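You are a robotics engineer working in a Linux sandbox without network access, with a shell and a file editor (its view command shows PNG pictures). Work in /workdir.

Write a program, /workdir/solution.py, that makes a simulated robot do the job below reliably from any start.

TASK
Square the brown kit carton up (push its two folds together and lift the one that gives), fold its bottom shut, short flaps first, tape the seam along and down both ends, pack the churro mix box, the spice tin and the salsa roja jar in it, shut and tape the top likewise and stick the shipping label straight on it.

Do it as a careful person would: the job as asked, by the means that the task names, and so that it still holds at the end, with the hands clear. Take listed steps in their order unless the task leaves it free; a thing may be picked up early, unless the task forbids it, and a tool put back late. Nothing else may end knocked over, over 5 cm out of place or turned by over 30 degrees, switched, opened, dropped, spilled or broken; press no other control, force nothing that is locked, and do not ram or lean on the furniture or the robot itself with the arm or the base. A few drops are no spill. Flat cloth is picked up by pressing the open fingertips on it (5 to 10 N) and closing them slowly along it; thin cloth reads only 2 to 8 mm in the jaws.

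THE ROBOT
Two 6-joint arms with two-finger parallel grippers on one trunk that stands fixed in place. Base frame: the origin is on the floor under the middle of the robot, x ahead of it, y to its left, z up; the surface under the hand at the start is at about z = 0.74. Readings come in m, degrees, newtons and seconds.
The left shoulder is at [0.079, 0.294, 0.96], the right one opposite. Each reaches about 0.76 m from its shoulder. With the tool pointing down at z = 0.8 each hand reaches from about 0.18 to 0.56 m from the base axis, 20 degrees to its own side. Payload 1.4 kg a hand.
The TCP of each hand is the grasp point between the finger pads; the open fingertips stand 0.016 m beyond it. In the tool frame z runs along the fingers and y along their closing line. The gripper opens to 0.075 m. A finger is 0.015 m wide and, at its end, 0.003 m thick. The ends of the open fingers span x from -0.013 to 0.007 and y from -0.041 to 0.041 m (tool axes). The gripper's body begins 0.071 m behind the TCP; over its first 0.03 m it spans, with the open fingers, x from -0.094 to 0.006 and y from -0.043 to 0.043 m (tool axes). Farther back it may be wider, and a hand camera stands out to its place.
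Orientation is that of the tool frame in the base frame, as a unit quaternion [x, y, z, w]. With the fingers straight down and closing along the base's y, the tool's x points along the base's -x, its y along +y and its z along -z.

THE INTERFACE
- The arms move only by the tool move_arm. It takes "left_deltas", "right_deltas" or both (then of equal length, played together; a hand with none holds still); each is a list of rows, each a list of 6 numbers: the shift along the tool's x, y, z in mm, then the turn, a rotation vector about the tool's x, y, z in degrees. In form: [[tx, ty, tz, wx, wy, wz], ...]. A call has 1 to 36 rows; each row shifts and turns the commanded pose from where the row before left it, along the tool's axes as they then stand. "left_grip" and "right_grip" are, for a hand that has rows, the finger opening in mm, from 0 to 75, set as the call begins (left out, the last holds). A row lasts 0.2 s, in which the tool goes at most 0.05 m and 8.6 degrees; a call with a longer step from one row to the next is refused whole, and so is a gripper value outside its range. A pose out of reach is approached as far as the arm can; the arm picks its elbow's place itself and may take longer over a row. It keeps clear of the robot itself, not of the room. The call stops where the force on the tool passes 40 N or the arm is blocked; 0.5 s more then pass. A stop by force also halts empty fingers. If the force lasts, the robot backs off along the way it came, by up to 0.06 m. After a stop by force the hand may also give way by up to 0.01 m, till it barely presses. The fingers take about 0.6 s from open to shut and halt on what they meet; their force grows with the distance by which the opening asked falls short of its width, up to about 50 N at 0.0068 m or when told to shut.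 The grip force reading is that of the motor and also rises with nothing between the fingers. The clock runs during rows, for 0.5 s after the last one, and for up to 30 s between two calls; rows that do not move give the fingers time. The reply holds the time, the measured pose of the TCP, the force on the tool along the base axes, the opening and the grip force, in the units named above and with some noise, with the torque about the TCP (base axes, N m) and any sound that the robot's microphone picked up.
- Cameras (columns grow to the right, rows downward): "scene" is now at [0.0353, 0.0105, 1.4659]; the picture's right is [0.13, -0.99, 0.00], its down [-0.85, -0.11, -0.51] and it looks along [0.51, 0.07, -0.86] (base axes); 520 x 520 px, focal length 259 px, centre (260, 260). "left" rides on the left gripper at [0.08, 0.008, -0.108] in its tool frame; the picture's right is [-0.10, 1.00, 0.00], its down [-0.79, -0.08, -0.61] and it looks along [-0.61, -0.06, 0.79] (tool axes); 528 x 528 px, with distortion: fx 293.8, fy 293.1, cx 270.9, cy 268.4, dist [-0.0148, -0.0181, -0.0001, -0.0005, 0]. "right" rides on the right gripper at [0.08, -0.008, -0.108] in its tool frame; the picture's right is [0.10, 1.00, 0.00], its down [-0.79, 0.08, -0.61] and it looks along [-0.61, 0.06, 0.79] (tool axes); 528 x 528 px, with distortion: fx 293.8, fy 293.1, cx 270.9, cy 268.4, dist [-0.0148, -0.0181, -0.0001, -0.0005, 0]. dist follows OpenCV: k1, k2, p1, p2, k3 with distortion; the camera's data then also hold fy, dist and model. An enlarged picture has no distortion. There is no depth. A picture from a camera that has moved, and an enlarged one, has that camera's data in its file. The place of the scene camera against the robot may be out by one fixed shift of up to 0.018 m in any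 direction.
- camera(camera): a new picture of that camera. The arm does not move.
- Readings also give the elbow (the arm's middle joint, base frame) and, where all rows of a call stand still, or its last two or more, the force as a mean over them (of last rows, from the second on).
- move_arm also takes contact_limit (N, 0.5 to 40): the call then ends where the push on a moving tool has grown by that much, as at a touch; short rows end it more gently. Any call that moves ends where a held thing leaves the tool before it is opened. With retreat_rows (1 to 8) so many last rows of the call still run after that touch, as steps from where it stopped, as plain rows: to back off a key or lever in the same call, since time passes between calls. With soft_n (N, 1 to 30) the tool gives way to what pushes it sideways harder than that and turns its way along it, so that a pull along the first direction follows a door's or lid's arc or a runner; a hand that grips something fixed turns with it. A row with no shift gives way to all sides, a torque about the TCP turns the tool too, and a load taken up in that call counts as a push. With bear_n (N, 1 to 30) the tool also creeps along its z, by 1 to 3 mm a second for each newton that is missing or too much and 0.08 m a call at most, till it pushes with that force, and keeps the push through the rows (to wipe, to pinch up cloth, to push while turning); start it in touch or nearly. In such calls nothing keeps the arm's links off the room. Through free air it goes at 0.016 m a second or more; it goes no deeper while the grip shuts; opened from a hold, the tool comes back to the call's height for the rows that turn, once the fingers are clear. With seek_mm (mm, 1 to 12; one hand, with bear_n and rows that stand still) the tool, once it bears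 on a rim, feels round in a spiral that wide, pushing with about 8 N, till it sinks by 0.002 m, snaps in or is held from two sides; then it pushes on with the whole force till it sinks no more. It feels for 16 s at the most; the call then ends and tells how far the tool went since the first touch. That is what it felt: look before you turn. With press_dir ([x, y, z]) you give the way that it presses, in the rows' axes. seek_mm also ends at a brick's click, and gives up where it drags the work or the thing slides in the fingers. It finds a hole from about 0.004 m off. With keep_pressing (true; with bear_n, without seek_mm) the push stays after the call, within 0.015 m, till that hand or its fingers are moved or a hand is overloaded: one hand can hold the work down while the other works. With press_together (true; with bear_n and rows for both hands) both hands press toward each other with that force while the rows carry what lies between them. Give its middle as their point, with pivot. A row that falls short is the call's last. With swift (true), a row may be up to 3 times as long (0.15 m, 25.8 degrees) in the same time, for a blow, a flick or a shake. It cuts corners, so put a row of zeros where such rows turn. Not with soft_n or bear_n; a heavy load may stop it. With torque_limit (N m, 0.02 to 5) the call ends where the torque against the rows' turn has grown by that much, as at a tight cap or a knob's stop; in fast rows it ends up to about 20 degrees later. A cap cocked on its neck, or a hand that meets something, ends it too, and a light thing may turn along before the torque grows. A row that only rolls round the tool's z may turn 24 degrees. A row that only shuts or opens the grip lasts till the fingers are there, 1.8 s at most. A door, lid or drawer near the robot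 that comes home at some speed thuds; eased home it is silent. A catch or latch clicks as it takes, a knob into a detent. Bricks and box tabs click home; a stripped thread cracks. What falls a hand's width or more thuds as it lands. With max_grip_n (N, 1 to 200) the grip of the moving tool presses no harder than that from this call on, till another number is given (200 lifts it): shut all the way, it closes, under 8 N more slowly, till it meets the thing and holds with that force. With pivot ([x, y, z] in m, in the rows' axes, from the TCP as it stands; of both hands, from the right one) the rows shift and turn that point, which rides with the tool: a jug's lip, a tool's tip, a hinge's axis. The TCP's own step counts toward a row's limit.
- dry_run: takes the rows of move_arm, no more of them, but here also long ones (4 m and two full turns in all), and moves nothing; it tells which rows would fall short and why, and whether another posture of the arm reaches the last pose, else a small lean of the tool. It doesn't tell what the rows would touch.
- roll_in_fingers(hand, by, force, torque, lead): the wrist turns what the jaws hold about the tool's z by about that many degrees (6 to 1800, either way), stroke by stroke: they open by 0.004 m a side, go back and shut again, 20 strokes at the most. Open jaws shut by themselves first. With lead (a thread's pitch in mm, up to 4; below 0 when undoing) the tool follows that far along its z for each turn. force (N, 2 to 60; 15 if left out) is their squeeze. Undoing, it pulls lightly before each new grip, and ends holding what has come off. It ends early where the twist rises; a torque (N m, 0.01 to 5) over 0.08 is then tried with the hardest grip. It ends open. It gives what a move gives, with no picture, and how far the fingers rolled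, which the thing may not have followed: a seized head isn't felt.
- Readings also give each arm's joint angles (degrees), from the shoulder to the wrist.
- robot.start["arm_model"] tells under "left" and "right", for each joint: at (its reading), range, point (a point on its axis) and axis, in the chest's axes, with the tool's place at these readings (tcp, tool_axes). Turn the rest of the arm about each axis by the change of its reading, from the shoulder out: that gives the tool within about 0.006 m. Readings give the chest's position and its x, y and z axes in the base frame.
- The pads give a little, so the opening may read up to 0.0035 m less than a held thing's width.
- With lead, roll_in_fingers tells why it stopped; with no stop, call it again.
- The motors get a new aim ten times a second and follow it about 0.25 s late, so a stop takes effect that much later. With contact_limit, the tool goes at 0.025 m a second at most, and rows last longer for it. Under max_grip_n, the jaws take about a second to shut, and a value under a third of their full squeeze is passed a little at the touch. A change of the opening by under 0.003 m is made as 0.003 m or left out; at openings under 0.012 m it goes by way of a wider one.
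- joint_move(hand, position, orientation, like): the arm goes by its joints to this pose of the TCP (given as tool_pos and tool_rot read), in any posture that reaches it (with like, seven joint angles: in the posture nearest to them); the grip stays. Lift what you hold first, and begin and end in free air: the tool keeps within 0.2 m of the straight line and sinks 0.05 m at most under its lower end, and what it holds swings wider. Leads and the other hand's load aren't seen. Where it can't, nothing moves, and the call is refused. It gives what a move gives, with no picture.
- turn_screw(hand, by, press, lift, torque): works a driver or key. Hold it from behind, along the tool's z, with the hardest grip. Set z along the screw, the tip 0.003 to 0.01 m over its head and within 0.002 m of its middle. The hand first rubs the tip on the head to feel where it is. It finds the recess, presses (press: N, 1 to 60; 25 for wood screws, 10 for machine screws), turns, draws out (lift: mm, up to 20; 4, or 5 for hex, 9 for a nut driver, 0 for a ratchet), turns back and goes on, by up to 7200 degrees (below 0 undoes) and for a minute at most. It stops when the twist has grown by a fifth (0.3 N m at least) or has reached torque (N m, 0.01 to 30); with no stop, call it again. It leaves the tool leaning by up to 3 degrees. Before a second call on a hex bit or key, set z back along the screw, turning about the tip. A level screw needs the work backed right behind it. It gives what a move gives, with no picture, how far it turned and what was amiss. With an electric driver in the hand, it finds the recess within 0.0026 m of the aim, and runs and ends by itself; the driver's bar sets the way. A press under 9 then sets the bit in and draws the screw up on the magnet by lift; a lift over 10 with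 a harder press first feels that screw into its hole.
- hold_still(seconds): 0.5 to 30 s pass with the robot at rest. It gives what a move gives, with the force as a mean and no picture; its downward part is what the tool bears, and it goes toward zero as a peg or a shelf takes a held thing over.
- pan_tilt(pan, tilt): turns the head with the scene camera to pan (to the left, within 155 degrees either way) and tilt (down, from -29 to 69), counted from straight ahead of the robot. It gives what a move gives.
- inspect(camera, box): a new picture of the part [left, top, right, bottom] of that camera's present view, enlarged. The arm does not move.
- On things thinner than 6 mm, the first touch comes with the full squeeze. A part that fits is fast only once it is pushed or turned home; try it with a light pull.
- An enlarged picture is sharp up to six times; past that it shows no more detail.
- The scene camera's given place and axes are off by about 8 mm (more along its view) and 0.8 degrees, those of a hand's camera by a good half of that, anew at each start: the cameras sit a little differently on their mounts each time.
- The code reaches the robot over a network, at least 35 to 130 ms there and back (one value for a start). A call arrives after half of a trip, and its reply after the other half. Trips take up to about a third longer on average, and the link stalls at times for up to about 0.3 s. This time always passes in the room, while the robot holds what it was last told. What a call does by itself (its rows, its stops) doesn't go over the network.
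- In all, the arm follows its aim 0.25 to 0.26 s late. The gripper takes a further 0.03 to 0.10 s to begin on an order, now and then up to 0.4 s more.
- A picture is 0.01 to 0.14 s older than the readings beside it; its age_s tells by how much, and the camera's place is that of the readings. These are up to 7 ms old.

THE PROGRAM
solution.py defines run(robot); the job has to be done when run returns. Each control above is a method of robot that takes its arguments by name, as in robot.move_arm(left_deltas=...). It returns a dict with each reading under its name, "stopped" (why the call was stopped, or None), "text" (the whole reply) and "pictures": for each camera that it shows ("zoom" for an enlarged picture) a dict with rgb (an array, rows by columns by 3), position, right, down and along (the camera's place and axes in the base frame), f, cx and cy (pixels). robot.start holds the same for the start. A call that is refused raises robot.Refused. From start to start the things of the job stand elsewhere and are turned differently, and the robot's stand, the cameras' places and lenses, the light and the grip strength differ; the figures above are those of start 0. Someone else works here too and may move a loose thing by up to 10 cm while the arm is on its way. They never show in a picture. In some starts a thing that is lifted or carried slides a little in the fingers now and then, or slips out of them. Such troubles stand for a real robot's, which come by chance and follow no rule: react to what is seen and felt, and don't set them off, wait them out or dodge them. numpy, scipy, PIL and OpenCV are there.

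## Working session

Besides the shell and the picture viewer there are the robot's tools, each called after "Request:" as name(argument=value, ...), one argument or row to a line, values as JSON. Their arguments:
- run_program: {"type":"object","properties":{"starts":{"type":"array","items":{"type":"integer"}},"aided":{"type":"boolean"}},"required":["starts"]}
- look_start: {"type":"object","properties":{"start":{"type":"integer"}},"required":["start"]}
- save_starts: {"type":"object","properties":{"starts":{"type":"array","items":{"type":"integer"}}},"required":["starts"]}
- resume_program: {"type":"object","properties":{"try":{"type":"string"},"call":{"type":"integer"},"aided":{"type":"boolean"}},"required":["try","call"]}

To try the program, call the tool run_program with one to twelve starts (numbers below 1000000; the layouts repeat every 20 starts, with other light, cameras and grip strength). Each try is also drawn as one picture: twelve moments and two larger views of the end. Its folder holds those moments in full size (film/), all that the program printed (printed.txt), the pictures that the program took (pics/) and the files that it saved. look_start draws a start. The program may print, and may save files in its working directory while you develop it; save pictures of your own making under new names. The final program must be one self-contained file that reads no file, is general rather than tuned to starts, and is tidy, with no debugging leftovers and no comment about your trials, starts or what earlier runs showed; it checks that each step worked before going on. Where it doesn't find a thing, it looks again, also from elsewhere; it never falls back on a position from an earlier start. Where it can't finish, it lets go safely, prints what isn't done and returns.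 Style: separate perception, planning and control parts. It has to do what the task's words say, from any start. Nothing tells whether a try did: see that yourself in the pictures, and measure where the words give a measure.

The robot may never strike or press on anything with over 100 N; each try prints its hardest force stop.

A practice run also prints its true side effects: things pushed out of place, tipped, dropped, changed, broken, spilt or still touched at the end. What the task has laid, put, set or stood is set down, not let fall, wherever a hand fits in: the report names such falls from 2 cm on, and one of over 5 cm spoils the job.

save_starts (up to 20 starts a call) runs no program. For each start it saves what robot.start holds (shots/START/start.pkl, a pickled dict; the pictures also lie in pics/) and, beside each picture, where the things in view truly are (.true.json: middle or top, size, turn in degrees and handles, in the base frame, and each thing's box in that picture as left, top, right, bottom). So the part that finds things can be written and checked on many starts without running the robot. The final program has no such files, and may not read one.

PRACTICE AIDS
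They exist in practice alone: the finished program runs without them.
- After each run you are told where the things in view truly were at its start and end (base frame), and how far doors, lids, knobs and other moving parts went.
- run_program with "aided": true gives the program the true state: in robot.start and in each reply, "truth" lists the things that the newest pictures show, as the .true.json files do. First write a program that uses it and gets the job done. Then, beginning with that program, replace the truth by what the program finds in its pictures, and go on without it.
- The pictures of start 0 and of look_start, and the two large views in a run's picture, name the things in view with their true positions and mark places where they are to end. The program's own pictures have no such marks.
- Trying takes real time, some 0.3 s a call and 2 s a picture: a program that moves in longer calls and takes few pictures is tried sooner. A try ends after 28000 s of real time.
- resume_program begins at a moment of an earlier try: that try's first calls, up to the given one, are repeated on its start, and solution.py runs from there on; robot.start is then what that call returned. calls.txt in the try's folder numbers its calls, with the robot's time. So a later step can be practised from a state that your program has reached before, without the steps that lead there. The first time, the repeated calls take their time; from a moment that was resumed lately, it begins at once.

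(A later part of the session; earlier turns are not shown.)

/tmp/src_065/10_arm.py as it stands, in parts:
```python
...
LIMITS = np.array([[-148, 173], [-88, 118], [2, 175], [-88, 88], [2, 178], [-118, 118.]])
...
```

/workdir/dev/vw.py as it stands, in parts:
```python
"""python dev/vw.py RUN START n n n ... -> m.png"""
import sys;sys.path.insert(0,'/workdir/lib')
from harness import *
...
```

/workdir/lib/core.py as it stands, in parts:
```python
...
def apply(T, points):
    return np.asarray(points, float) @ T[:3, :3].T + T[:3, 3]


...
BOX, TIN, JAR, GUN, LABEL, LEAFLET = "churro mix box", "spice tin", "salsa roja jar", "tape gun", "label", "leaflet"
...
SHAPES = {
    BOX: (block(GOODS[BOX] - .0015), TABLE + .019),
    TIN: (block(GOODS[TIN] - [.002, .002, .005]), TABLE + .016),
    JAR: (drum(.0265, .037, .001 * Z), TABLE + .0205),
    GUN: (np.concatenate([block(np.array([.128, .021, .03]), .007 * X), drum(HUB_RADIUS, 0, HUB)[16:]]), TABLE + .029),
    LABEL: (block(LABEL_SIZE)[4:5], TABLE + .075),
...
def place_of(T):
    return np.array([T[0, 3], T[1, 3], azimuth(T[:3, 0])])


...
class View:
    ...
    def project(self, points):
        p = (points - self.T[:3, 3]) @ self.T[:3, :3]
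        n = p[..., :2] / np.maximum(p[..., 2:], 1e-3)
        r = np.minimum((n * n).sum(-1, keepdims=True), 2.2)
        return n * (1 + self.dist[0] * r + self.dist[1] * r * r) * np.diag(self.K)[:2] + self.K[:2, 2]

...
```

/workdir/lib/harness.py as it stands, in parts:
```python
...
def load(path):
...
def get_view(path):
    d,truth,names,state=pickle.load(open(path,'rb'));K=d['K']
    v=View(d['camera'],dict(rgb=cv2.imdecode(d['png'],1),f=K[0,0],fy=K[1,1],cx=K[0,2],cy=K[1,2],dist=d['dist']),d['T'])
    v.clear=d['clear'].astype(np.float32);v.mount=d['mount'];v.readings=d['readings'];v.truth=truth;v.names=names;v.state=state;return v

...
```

```bash
cd /workdir; W=170 ./tt 065 31 157 272 | awk 'NR%1==0' | cut -c1-170 | grep -v "/grip" | head -90
```

```text
157 back_off/drive L lag[1 2 -3] F[5 5 2] w18 | [323 -108 866] -98 90 c87 [-0 90 22 92]  
158 back_off/drive L lag[-2 0 -1] F[-1 -1 -2] w18 | [323 -108 866] -97 90 c87 [-0 90 22 92]  
159 rest/travel/drive L lag[-2 1 -1] F[0 1 -0] w18 R lag[-0 2 -0] F[1 1 -1] w0 | [323 -108 866] -97 90 c87 [-0 90 22 92]  
162 lead/travel/drive L lag[-1 1 2] F[-3 -3 -2] w70 | [323 -108 866] -97 90 c87 [-0 90 22 92]  
164 grip_flap/drive L lag[-1 0 2] F[0 0 1] w70 | [323 -108 866] -97 90 c87 [-0 90 22 92]  
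166 lead/drive L lag[-2 -2 0] F[-0 -2 1] w3 | [370 -134 866] -86 90 c87 [-1 90 22 92]  
168 lead/drive L lag[-2 -0 -1] F[-4 -3 -3] w70 | [370 -134 866] -86 90 c87 [-1 90 22 92]  
171 slf/travel/drive L lag[-0 0 -1] F[0 1 0] w60 R lag[0 -2 2] F[-0 3 1] w0 | [370 -134 866] -86 90 c87 [-1 90 22 92]  
173 slf/drive L lag[-1 -1 -3] F[5 5 1] w60 | [370 -134 866] -86 90 c87 [-1 90 22 92]  
175 fold/drive L lag[-2 -1 -5] F[2 1 3] w3 R lag[2 -1 -3] F[-1 8 0] w0 | [372 -133 866] -87 90 c87 [-0 90 22 92]  
176 fold/drive L lag[-2 2 -5] F[-2 -3 2] w3 R lag[3 -13 -17] F[-1 -4 -2] w0 | [373 -133 866] -88 90 c87 [-1 90 28 92]  
177 fold/drive L lag[-2 1 -5] F[-0 -1 5] w3 R lag[1 -4 -8] F[0 6 3] w0 | [372 -133 866] -88 89 c88 [0 90 34 92]  
178 fold/drive L lag[-2 -2 -5] F[-1 -2 4] w3 R lag[1 1 1] F[0 5 3] w0 | [369 -133 866] -88 89 c88 [1 90 42 92]  
179 fold/drive L lag[-2 -5 -5] F[-0 -1 4] w3 R lag[0 5 6] F[1 6 2] w0 | [365 -133 866] -89 89 c88 [2 90 42 92]  
180 fold/drive L lag[-2 -6 -5] F[1 1 4] w3 R lag[1 6 4] F[0 4 2] w0 | [363 -133 866] -89 90 c88 [2 90 42 92]  
181 fold/drive L lag[-2 -8 -5] F[1 1 4] w3 R lag[2 14 11] F[-0 -2 3] w0 | [361 -134 866] -89 90 c88 [2 90 41 92]  
182 fold/drive L lag[-2 -7 -5] F[-1 -3 3] w3 R lag[1 13 9] F[1 2 6] w0 | [361 -134 866] -89 90 c88 [2 90 44 92]  
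183 fold/drive L lag[-2 -7 -5] F[-1 -1 4] w3 R lag[2 11 6] F[1 1 6] w0 | [361 -134 866] -89 90 c88 [2 90 48 92]  
184 fold/drive L lag[-2 -7 -5] F[2 -0 5] w3 R lag[2 8 4] F[-0 7 8] w0 | [361 -134 866] -89 90 c88 [2 90 54 92]  
185 fold/drive L lag[-2 -10 -6] F[2 1 5] w3 R lag[1 19 4] F[1 -3 7] w0 | [359 -134 866] -89 90 c88 [2 90 53 92]  
186 fold/drive L lag[-2 -12 -5] F[-1 -2 4] w3 R lag[4 4 -2] F[-1 6 3] w0 | [356 -134 866] -90 89 c87 [4 90 46 92]  
187 fold/drive L lag[-3 -13 -5] F[2 -1 4] w3 R lag[3 9 9] F[-1 5 3] w0 | [355 -134 866] -90 89 c87 [4 90 45 92]  
188 fold/drive L lag[-3 -13 -5] F[1 -1 5] w3 R lag[2 8 6] F[0 5 4] w0 | [355 -134 866] -90 89 c87 [3 90 48 92]  
189 fold/drive L lag[-2 -12 -5] F[3 1 6] w3 R lag[2 6 4] F[1 5 2] w0 | [355 -134 866] -90 89 c87 [3 90 50 92]  
190 fold/drive L lag[-2 -13 -6] F[-2 -4 2] w3 R lag[3 11 6] F[1 -0 3] w0 | [354 -134 866] -90 90 c87 [2 90 57 92]  
191 fold/drive L lag[-2 -12 -6] F[-1 -3 2] w3 R lag[3 9 3] F[1 3 5] w0 | [355 -134 866] -90 90 c87 [2 90 60 92]  
192 fold/drive L lag[-2 -13 -6] F[-4 -7 2] w3 R lag[3 6 2] F[2 -2 6] w0 | [355 -134 866] -90 90 c87 [2 90 76 92]  
193 slf/drive L lag[-1 -11 -4] F[-5 -7 0] w3 R lag[8 7 -12] F[-1 2 15] w0 | [356 -134 867] -90 90 c87 [2 90 90 92]  
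195 slf/drive L lag[-2 2 -2] F[-5 -5 -4] w30 R lag[7 7 -12] F[-1 1 14] w0 | [356 -134 866] -90 90 c87 [2 90 90 92]  
196 slf/drive L lag[-1 2 -1] F[-1 -0 1] w0 R lag[7 7 -12] F[-1 1 15] w0 | [356 -134 866] -90 90 c87 [2 90 90 92]  
197 fold/drive L lag[-1 1 1] F[2 1 2] w0 R lag[7 7 -12] F[-1 -0 14] w0 | [356 -134 866] -90 90 c87 [2 90 90 92]  
198 fold/drive L lag[-5 2 -8] F[1 -5 3] w0 R lag[5 3 -12] F[-1 3 13] w0 | [354 -134 866] -90 90 c87 [20 90 90 92]  
199 fold/drive L lag[-5 -4 -9] F[-2 -7 2] w0 R lag[5 5 -12] F[-0 1 13] w0 | [356 -134 866] -90 90 c87 [32 90 90 92]  
200 fold/drive L lag[2 -10 -0] F[-2 -10 2] w0 R lag[5 6 -12] F[-1 2 14] w0 | [357 -134 866] -90 90 c87 [45 90 90 92]  
201 fold/drive L lag[3 -7 -1] F[-1 -10 2] w0 R lag[5 9 -12] F[0 4 13] w0 | [360 -134 866] -90 90 c87 [59 90 90 92]  
202 fold/drive L lag[2 -5 -1] F[4 -1 4] w0 R lag[6 10 -12] F[-0 4 14] w0 | [360 -134 866] -90 90 c87 [73 90 90 92]  
203 fold/drive L lag[2 -3 2] F[2 -1 7] w0 R lag[7 10 -12] F[-1 -1 14] w0 | [360 -134 866] -90 90 c87 [80 90 90 92]  
204 slf/drive L lag[8 -14 -1] F[3 -1 12] w0 R lag[7 8 -12] F[-0 -1 15] w0 | [358 -134 866] -90 90 c87 [90 90 90 92]  
205 slf/drive L lag[5 -6 -4] F[2 -2 18] w57 R lag[7 6 -12] F[-1 -0 14] w0 | [355 -134 866] -90 90 c87 [90 90 90 92]  
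206 lift_off/drive L lag[5 -5 -4] F[2 -2 16] w57 R lag[-0 0 1] F[-1 -5 -3] w0 | [355 -134 866] -90 90 c87 [90 90 90 92]  
209 look_from/travel/drive L lag[5 -5 -4] F[1 -1 18] w57 R lag[-0 -4 2] F[-1 1 2] w75 | [356 -134 866] -90 90 c87 [90 90 90 92]  
211 take/travel/drive L lag[5 -5 -4] F[1 -1 17] w57 R lag[1 4 3] F[-2 -4 -0] w75 | [356 -134 866] -90 90 c87 [90 90 90 92]  
213 rest/travel/drive L lag[5 -4 -4] F[1 0 17] w57 R lag[-5 -3 -1] F[4 3 2] w75 | [356 -134 866] -90 90 c87 [90 90 90 92]  
221 take/travel/drive L lag[0 0 0] F[-0 -2 2] w57 R lag[0 0 0] F[1 1 1] w75 | [366 -152 866] -90 90 c88 [73 90 75 92]  ROW 4 (left hand): the arm was blocked (hand on som
223 take/travel/drive R lag[0 0 0] F[1 1 1] w75 | [366 -152 866] -90 90 c88 [73 90 75 92]  ROW 4 (left hand): the arm was blocked (hand on something outside)
224 relax/drive L lag[-1 0 -0] F[-0 -1 1] w57 R lag[0 0 0] F[1 2 -0] w75 | [367 -151 866] -90 90 c88 [73 90 75 92]  
225 back_off/drive L lag[-12 -8 -17] F[-3 -3 -1] w57 | [367 -151 866] -90 90 c87 [53 90 59 92]  
226 back_off/drive L lag[-13 -6 -18] F[-5 -8 -4] w57 | [367 -151 866] -90 90 c87 [53 90 53 92]  
227 back_off/drive L lag[-10 -8 -15] F[3 3 2] w57 | [367 -151 866] -90 90 c87 [53 90 53 92]  
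228 rest/travel/drive L lag[520 216 -23] F[4 7 3] w57 R lag[4 285 -164] F[3 6 2] w75 | [367 -151 866] -90 90 c87 [53 90 53 92]  
233 slf/travel/drive L lag[-0 -0 0] F[-5 -5 -4] w60 R lag[1 -2 3] F[-0 -0 1] w0 | [367 -151 866] -90 90 c87 [53 90 53 92]  
235 slf/drive L lag[0 -1 -2] F[2 3 1] w60 | [367 -151 866] -90 90 c87 [53 90 53 92]  
237 fold/drive R lag[2 -2 -4] F[-1 7 1] w0 | [367 -151 866] -90 90 c87 [53 90 53 92]  
238 fold/drive R lag[2 -18 -20] F[0 5 1] w0 | [367 -151 866] -90 90 c87 [53 90 53 92]  
239 fold/drive R lag[2 -16 -17] F[-1 3 1] w0 | [367 -151 866] -90 90 c87 [53 90 53 92]  
240 fold/drive R lag[0 -9 -7] F[-1 5 2] w0 | [362 -148 866] -91 90 c87 [53 90 57 92]  
241 fold/drive R lag[-0 -4 -3] F[0 1 1] w0 | [360 -147 866] -91 90 c87 [53 90 60 92]  
242 fold/drive R lag[-1 5 1] F[0 -1 2] w0 | [359 -147 866] -91 90 c87 [53 90 63 92]  
243 fold/drive R lag[-2 3 5] F[0 -3 0] w0 | [359 -147 866] -91 90 c87 [53 90 72 92]  
244 slf/drive L lag[-0 -1 -2] F[-0 -0 -0] w0 R lag[2 1 -12] F[-2 -2 14] w0 | [359 -147 866] -91 90 c87 [53 90 90 92]  
246 slf/travel/drive L lag[-1 0 -3] F[2 3 1] w0 R lag[2 1 -12] F[-1 -0 14] w0 | [359 -147 866] -91 90 c87 [53 90 90 92]  
248 slf/drive L lag[-1 1 1] F[-5 -5 -4] w30 R lag[2 1 -12] F[-1 -2 14] w0 | [359 -147 866] -91 90 c87 [53 90 90 92]  
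249 slf/drive L lag[1 -0 0] F[3 4 2] w0 R lag[2 1 -12] F[-1 -1 14] w0 | [359 -147 866] -91 90 c87 [53 90 90 92]  
250 fold/drive L lag[1 -1 3] F[1 1 3] w0 R lag[2 1 -12] F[-1 -2 14] w0 | [359 -147 866] -91 90 c87 [53 90 90 92]  
251 fold/drive L lag[-6 8 -10] F[-3 -3 -2] w0 R lag[2 -3 -12] F[-0 4 16] w0 | [356 -147 866] -91 90 c87 [53 90 90 92]  
252 fold/drive L lag[-8 5 -13] F[-2 -3 -1] w0 R lag[2 -3 -12] F[-1 -2 14] w0 | [356 -147 866] -91 90 c87 [53 90 90 92]  
253 fold/drive L lag[-5 2 -7] F[2 2 2] w0 R lag[2 -3 -12] F[-1 -1 15] w0 | [356 -147 866] -91 90 c87 [58 90 90 92]  
254 fold/drive L lag[-5 0 -4] F[-1 -1 2] w0 R lag[2 -1 -12] F[-2 -1 14] w0 | [357 -147 866] -91 90 c87 [65 90 90 92]  
255 fold/drive L lag[-1 -0 1] F[-1 -1 2] w0 R lag[2 -0 -12] F[-1 -4 14] w0 | [358 -147 866] -91 90 c87 [72 90 90 92]  
256 fold/drive L lag[2 0 5] F[-2 -1 5] w0 R lag[3 1 -12] F[-2 1 16] w0 | [358 -147 866] -91 90 c87 [78 90 90 92]  
257 slf/drive L lag[5 -6 -1] F[2 2 11] w0 R lag[2 1 -12] F[-2 -0 14] w0 | [358 -147 866] -91 90 c87 [90 90 90 92]  
258 slf/drive L lag[3 -4 -4] F[0 -3 17] w48 R lag[2 -1 -12] F[-1 -1 13] w0 | [357 -147 866] -91 90 c87 [90 90 90 92]  
259 lift_off/drive L lag[3 -4 -4] F[1 0 18] w48 R lag[-1 0 -1] F[-1 -3 -2] w0 | [357 -147 866] -91 90 c87 [90 90 90 92]  
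262 look_from/travel/drive L lag[4 -4 -4] F[0 -1 19] w48 R lag[-1 -2 1] F[0 2 2] w75 | [357 -147 866] -91 90 c87 [90 90 90 92]  
264 take/travel/drive L lag[3 -3 -3] F[1 -0 17] w48 R lag[-1 3 1] F[-4 -8 -0] w75 | [357 -147 866] -91 90 c87 [90 90 90 92]  
266 take/drive L lag[4 -3 -4] F[1 -0 18] w48 R lag[17 36 58] F[-3 -5 10] w75 | [358 -147 866] -91 90 c87 [90 90 90 92]  
270 take/drive R lag[0 0 0] F[-5 -9 -3] w75 | [366 -161 866] -91 90 c87 [72 90 76 92]  ROW 2 (right hand): the force on the tool passed its limit at 40 N (the readings ar
```

```bash
cd /workdir; grep -E "tape |stopped|FAIL" runs/065_start31/log.txt | cut -c1-150 | head -30; sed -n '209,223p;263,272p' runs/065_start31/calls.txt | cut -c1-260; ls runs/065_start31 | grep -E "stop|view_2[0-7]"; cat runs/065_start31/stops.txt | head -50 | cut -c1-220
```

```text
[21 23s]  confirm tape  True [443 -600 3] [-19 -6 0]
[82 172s]  confirm tape  True [446 -598 3] [-16 -4 -0]
[95 186s]  confirm tape  True [499 -556 44] [-13 -2 -1]
[152 279s] FAIL whole/seal/shut_long_flaps/fold the fingers have slipped off a long flap
[212 356s]  confirm tape  False [499 -556 44] [-13 -2 -1]
[216 358s]  confirm tape  found [487 -556 42] [-17 -7 0]
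  !stopped move_arm stopped in row 7 (right hand): the arm was blocked; the commanded pose is now the measured one
  !stopped move_arm stopped in row 4 (left hand): the arm was blocked (hand on something outside); the commanded pose is now the measured one
[218 364s] FAIL take/travel/drive/halt stopped in row 4 (left hand): the arm was blocked (hand on something outside); the commanded pose is now the m
[223 364s] FAIL stroke/along/command/reaching a pose is out of the right arm's reach
[265 424s]  confirm tape  True [506 -581 40] [2 -32 -2]
  !stopped move_arm stopped in row 2 (right hand): the force on the tool passed its limit at 40 N (the readings are from after the stop); the commande
[268 428s] FAIL take/stroke/drive/halt stopped in row 2 (right hand): the force on the tool passed its limit at 40 N (the readings are from after the
  !stopped move_arm stopped in row 3 (right hand): the force on the tool passed its limit at 40 N (the readings are from after the stop); the commande
[271 429s] FAIL take_gun/stroke/drive/halt stopped in row 3 (right hand): the force on the tool passed its limit at 40 N (the readings are from after 
[282 440s]  confirm tape  True [494 -571 47] [-24 -11 0]
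[292 451s]  confirm tape  True [497 -559 46] [-26 -11 -0]
[333 507s]  confirm tape  False [497 -559 46] [-26 -11 -0]
[337 509s]  confirm tape  found [497 -550 43] [-18 -7 -0]
  !stopped move_arm stopped in row 2 (right hand): the arm was blocked; the commanded pose is now the measured one
[379 549s] FAIL bear/stroke/drive/halt stopped in row 2 (right hand): the arm was blocked; the commanded pose is now the measured one
[403 575s]  confirm tape  True [508 -564 43] [-15 -13 -1]
[407 580s]  confirm tape  True [536 -586 42] [13 -35 -2]
  !stopped move_arm stopped in row 5 (right hand): the force on the tool passed its limit at 40 N (the readings are from after the stop); the commande
[408 584s] FAIL take/stroke/drive/halt stopped in row 5 (right hand): the force on the tool passed its limit at 40 N (the readings are from after the
  !stopped move_arm stopped in row 1 (right hand): the force on the tool passed its limit at 40 N (the readings are from after the stop); the commande
[411 585s] FAIL relax/stroke/drive/halt stopped in row 1 (right hand): the force on the tool passed its limit at 40 N (the readings are from after the
[420 593s]  confirm tape  False [536 -586 42] [8 -31 -4]
[424 596s]  confirm tape  found [510 -562 46] [-18 -7 0]
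[427 601s]  confirm tape  True [535 -585 43] [10 -32 -2]
209 350.4 s move_arm
210 350.5 s camera
211 355.8 s move_arm
212 355.9 s camera
213 358.0 s move_arm
214 358.1 s inspect
215 358.2 s inspect
216 358.3 s inspect
217 362.5 s move_arm
218 364.4 s move_arm
219 364.5 s camera
220 364.6 s camera
221 364.7 s camera
222 364.8 s camera
223 364.9 s camera
263 418.8 s camera
264 424.2 s move_arm
265 424.3 s camera
266 426.0 s move_arm
267 427.0 s move_arm
268 427.9 s move_arm
269 427.9 s camera
270 428.1 s camera
271 429.3 s move_arm
272 429.4 s camera
stop_218.pkl
stop_221.pkl
stop_268.pkl
stop_271.pkl
stop_379.pkl
stop_408.pkl
stop_411.pkl
stop_428.pkl
stop_432.pkl
stops.txt
view_207.pkl
view_210.pkl
view_212.pkl
view_214.pkl
view_215.pkl
view_216.pkl
view_219.pkl
view_220.pkl
view_221.pkl
view_222.pkl
view_223.pkl
view_231.pkl
view_234.pkl
view_245.pkl
view_260.pkl
view_263.pkl
view_265.pkl
view_269.pkl
view_270.pkl
view_272.pkl
view_273.pkl
view_279.pkl
217 move_arm {'swift': True, 'right_deltas': [[-13.0, 18.4, 11.7, -0.1, 2.9, 6.7], [-31.6, 43.0, 26.4, -0.2, 1.1, 13.9], [-15.9, 52.0, 31.9, 0.2, 1.1, 13.9], [2.5, 53.7, 37.0, 0.6, 0.9, 13.8], [20.1, 47.4, 41.6, 0.8, 0.6
 clock: 362.5
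left_tool_pos: [0.4367, -0.079, 0.9494]
left_tool_rot: [0.583, 0.732, -0.222, 0.272]
left_contact_force: [-0.8, -0.7, 1.6]
left_moment: [-0.09, 0.0, 0.04]
left_gripper_width: 0.0569
left_grasp_force: 0.9
left_joint angles: [40.1, 36.9, 0.0, 68.4, 40.1, 66.3, -29.5]
left_elbow: [0.1959, 0.1849, 1.1711]
right_tool_pos: [0.542, -0.5418, 0.8515]
right_tool_rot: [0.929, 0.365, 0.015, 0.061]
right_contact_force: [-4.9, 3.1, -1.5]
right_moment: [0.0, -0.03, -0.01]
right_gripper_width: 0.0747
right_grasp_force: 0.1
right_joint angles: [-30.2, 58.8, 0.0, 46.3, 68.4, 92.9, 106.8]
right_elbow: [0.2729, -0.4238, 1.0971]
right joints allow a turn about the tool's z of: [10.0, -20.0]
chest position: [0.0001, -0.0001, 0.9601]
chest axes: [[1.0, 0.0, 0.0001], [0.0, 1.0, 0.0], [-0.0001, 0.0, 1.0]]
head pan, tilt: [-14.9, 56.9]
stops so far: 1
stopped in row 7 (right hand): the arm was blocked; the commanded pose is now the measured one
218 move_arm {'swift': True, 'right_deltas': [[-0.3, -0.5, 0.3, 0.2, -0.1, 0.1], [-0.3, -0.5, 0.3, 0.2, -0.1, 0.1], [-0.3, -0.5, 0.3, 0.2, -0.1, 0.1], [-0.3, -0.5, 0.3, 0.2, -0.1, 0.1]], 'left_deltas': [[33.3, -8.6, 5.5,
 clock: 364.4
left_tool_pos: [0.4375, -0.078, 0.9482]
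left_tool_rot: [0.581, 0.734, -0.219, 0.275]
left_contact_force: [-1.5, 0.5, 1.6]
left_moment: [-0.11, -0.03, 0.03]
left_gripper_width: 0.0569
left_grasp_force: 0.5
left_joint angles: [40.1, 36.3, 0.0, 69.7, 38.9, 66.8, -29.2]
left_elbow: [0.195, 0.1861, 1.1729]
right_tool_pos: [0.541, -0.542, 0.8539]
right_tool_rot: [0.93, 0.364, 0.01, 0.058]
right_contact_force: [1.2, -0.8, 0.9]
right_moment: [0.0, 0.0, 0.02]
right_gripper_width: 0.0747
right_grasp_force: 0.0
right_joint angles: [-30.2, 59.4, 0.0, 44.4, 70.2, 93.2, 106.8]
right_elbow: [0.2742, -0.424, 1.0941]
left joints allow a turn about the tool's z of: [90.0, -150.0]
right joints allow a turn about the tool's z of: [10.0, -20.0]
chest position: [0.0001, -0.0001, 0.9601]
chest axes: [[1.0, 0.0, 0.0001], [0.0, 1.0, 0.0], [-0.0001, 0.0, 1.0]]
head pan, tilt: [-14.9, 56.9]
stops so far: 2
stopped in row 4 (left hand): the arm was blocked (hand on something outside); the commanded pose is now the measured one
268 move_arm {'right_deltas': [[0.1, 1.7, -23.3, 0.0, 0.0, 0.0], [-0.9, -1.4, -22.9, 0.0, 0.0, 0.0], [1.0, 4.3, -22.9, -1.7, 0.5, 0.1]]} 
```

View /workdir/runs/065_start31/film.png

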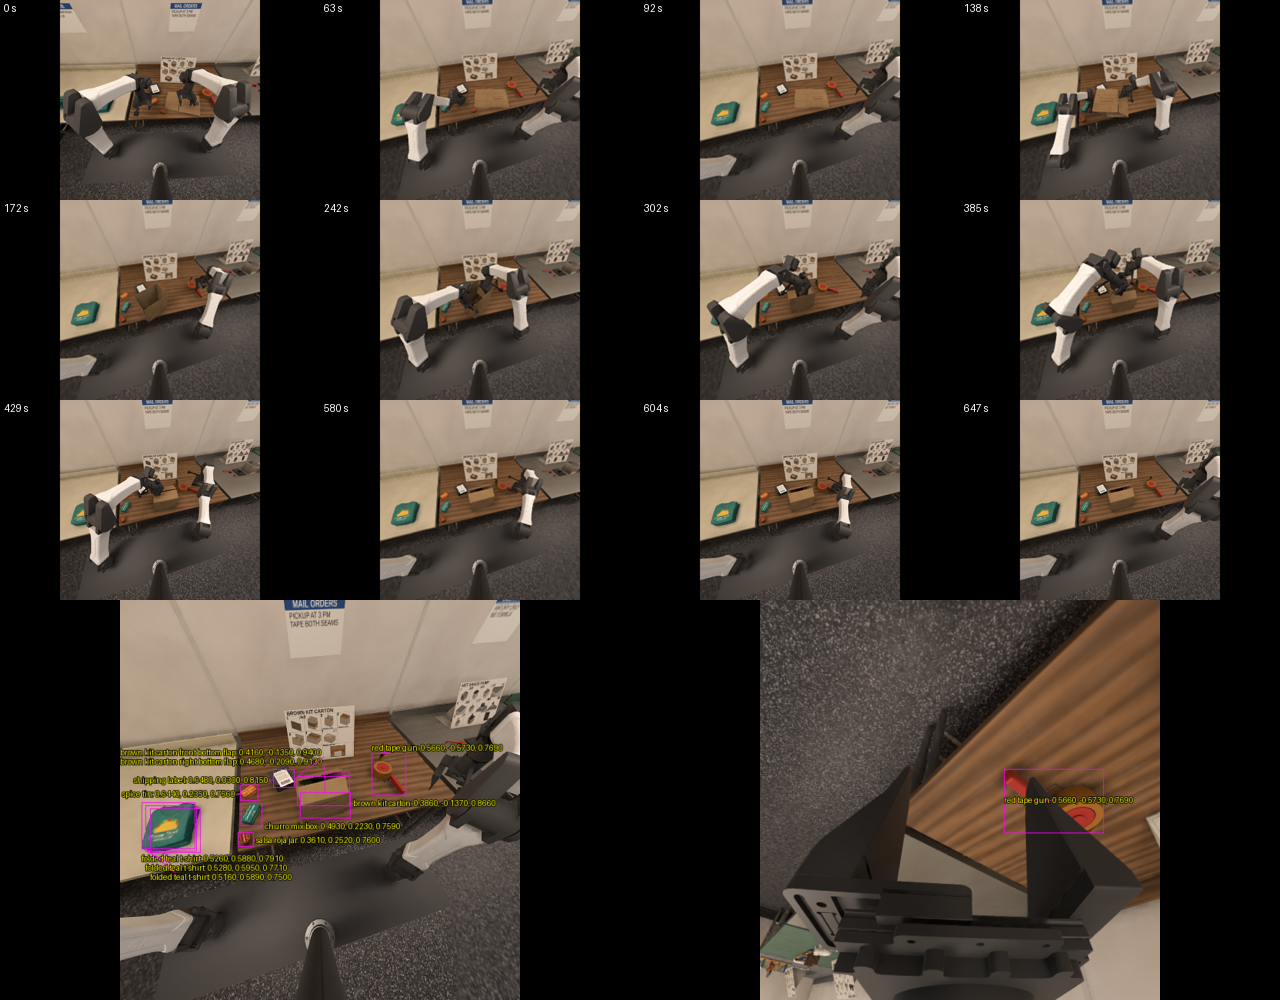

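```bash
cd /workdir; cat > /tmp/a.py <<'E'
import sys;sys.path.insert(0,'/workdir/lib')
from harness import *
ims=[]
for n in (82,95,212,265,407,427):
    v=get_view(f'/workdir/runs/065_start31/view_{n:03d}.pkl');im=v.rgb[...,::-1].copy()
    c,poses=v.state
    for f in apply(poses[GUN],SHAPES[GUN][0]): cv2.polylines(im,[v.project(f).astype(np.int32)],True,(0,255,0),1)
    cv2.putText(im,str(n),(4,20),0,.7,(0,255,255),2);ims.append(cv2.resize(im,(420,420)))
    print(n,v.readings[RIGHT].round(1),place_of(poses[GUN]).round(3))
cv2.imwrite('m.png',np.vstack([np.hstack(ims[:3]),np.hstack(ims[3:])]))
job,_,_=pickle.load(open('runs/065_start31/ck_0.pkl','rb'))
print(job.rig.calibration.offsets, LIMITS)
E
python /tmp/a.py; sed -n 1,104p src/10_arm.py
```

```text
82 [-38.   49.1  66.1  43.2  78.5 -39.8] [ 0.443 -0.6    3.092]
95 [-30.1  57.6  48.9  62.   72.2 -74.8] [ 0.494 -0.556 45.043]
212 [-29.3  63.4  37.   72.6  93.2 105.6] [ 0.499 -0.556 44.166]
265 [-30.   59.1  45.7  68.7  93.1 106.8] [ 0.487 -0.556 42.188]
407 [-35.2  60.6  45.2  64.5  81.6 101.5] [ 0.508 -0.564 42.995]
427 [-34.8  63.1  41.4  67.5  81.4  98.3] [ 0.51  -0.562 46.312]
{'left': array([ 1.221,  0.292,  0.222, -1.219, -0.111, -1.665]), 'right': array([ 0.294,  1.095,  0.958,  4.217, -1.126,  0.885])} [[-148.  173.]
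 [ -88.  118.]
 [   2.  175.]
 [ -88.   88.]
 [   2.  178.]
 [-118.  118.]]


# ======================================================================================
# The arms: kinematics and shape
# ======================================================================================

HANDS = LEFT, RIGHT = "left", "right"
SIDE = {LEFT: 1, RIGHT: -1}
OTHER = {LEFT: RIGHT, RIGHT: LEFT}
LIMITS = np.array([[-148, 173], [-88, 118], [2, 175], [-88, 88], [2, 178], [-118, 118.]])
STIFFNESS = np.array([80, 80, 80, 10, 10, 10.])  # of the joints, N m / rad
UPPER_ARM, FOREARM, FOREARM_RISE, WRIST, HAND, HAND_OFFSET = .264, .245, .06, .074, .1663, .044
OPEN = .075


def chain(hand, q):
    """Tool pose, joint places and joint axes for joint angles of shape (..., 6)."""
    s = SIDE[hand]
    q1, q2, q3, q4, q5, q6 = np.moveaxis(np.radians(q), -1, 0)[..., None]
    out = np.cos(q1) * X - s * np.sin(q1) * Y
    across = np.cos(q1) * Y + s * np.sin(q1) * X
    base = np.array([.06, .3 * s, .96]) + 0 * out
    shoulder = base + .02 * out
    elbow = shoulder + UPPER_ARM * (np.sin(q2) * out + np.cos(q2) * Z)
    c, d = np.sin(q2 + q3), -np.cos(q2 + q3)
    cuff = elbow + FOREARM * (c * out - d * Z) + FOREARM_RISE * (d * out + c * Z)
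    c, d = np.sin(q2 + q3 + q4), -np.cos(q2 + q3 + q4)
    ahead, under = c * out - d * Z, -d * out - c * Z
    wrist = cuff + WRIST * ahead
    z = ahead * np.sin(q5) - s * across * np.cos(q5)
    x = under * np.cos(q6) - s * np.cross(z, under) * np.sin(q6)
    T = np.zeros(out.shape[:-1] + (4, 4))
    T[..., :3, :] = np.stack([x, np.cross(z, x), z, wrist + HAND * z + HAND_OFFSET * x], -1)
    T[..., 3, 3] = 1
    places = np.stack([base, shoulder, elbow, cuff, wrist, wrist], -2)
    axes = np.stack([-s * Z + 0 * out, across, across, across, -s * under, -s * z], -2)
    return T, places, axes


def forward(hand, q):
    return chain(hand, q)[0]


def inverse(hand, T):
    """Joint angles for tool poses (..., 4, 4) and their margin to the limits (negative: out of reach)."""
    s = SIDE[hand]
    T = np.asarray(T)
    x, z = T[..., :3, 0], T[..., :3, 2]
    w = T[..., :3, 3] - HAND * z - HAND_OFFSET * x - [.06, .3 * s, .96]
    out = unit(w * [1, 1, 0])
    across = np.cross(Z, out)
    pitch = np.arctan2(-z[..., 2], (z * out).sum(-1))
    pitch = np.where(pitch < -1.75, pitch + 2 * np.pi, pitch)
    r = (w * out).sum(-1) - .02 - WRIST * np.cos(pitch)
    h = w[..., 2] + WRIST * np.sin(pitch)
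    a, b, d = UPPER_ARM, np.hypot(FOREARM, FOREARM_RISE), np.hypot(r, h)
    bend = np.arccos(np.clip((d * d - a * a - b * b) / (2 * a * b), -1, 1))
    q2 = np.arctan2(r, h) - np.arctan2(b * np.sin(bend), a + b * np.cos(bend))
    q3 = bend + np.arctan2(FOREARM_RISE, FOREARM)
    under = -np.sin(pitch)[..., None] * out - np.cos(pitch)[..., None] * Z
    q = np.degrees(np.stack([
        -s * np.arctan2(out[..., 1], out[..., 0]), q2, q3, pitch - q2 - q3 + np.pi / 2,
        np.pi / 2 + s * np.arcsin(np.clip((z * across).sum(-1), -1, 1)),
        -s * np.arctan2((x * np.cross(z, under)).sum(-1), (x * under).sum(-1))], -1))
    margin = np.minimum(q - LIMITS[:, 0], LIMITS[:, 1] - q).min(-1)
    return q, np.minimum(margin, np.degrees(bend) - 12 - 1000 * np.maximum(d - a - b, 0))


def reaching(hand, T):
    """The joint angles for a pose that is in reach or nearly so."""
    q = np.clip(inverse(hand, T)[0], *LIMITS.T)
    if (np.array(gap(forward(hand, q), T)) > [.025, 12]).any():
        raise Failure(f"a pose is out of the {hand} arm's reach")
    return q


def raised(hand, T, height):
    """The pose lifted by the height, or by as much of it as the arm can."""
    poses = np.array([shifted(T, up * Z) for up in np.linspace(height, 0, 5)])
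    return poses[np.minimum(inverse(hand, poses)[1], 0).argmax()]


def jacobian(hand, q, local):
    """How a point of the tool moves with the joints (..., 3, 6), per radian."""
    T, places, axes = chain(hand, q)
    return np.swapaxes(np.cross(axes, apply_all(T, local)[..., None, :] - places), -1, -2)


def give(hand, q, local, force):
    """The angles by which the soft joints yield when a point of the tool exerts a force."""
    return np.degrees((jacobian(hand, q, local) * np.asarray(force)[..., None]).sum(-2) / STIFFNESS)


def straining(hand, q, local, force):
    """The give for as much of a force as the arm can exert without counting as blocked, and that share of the force."""
    yielding = give(hand, q, local, force)
    A, B = forward(hand, q), forward(hand, q + yielding)
    distance = np.linalg.norm(A[..., :3, 3] - B[..., :3, 3], axis=-1)
    angle = np.degrees(np.arccos(np.clip(((A * B)[..., :3, :3].sum((-1, -2)) - 1) / 2, -1, 1)))
    excess = np.max([distance / .135, angle / 24, (distance - .0027 * np.linalg.norm(force, axis=-1)) / .07], 0)
    share = 1 / np.maximum(excess, 1)
    return share[..., None] * yielding, share
```

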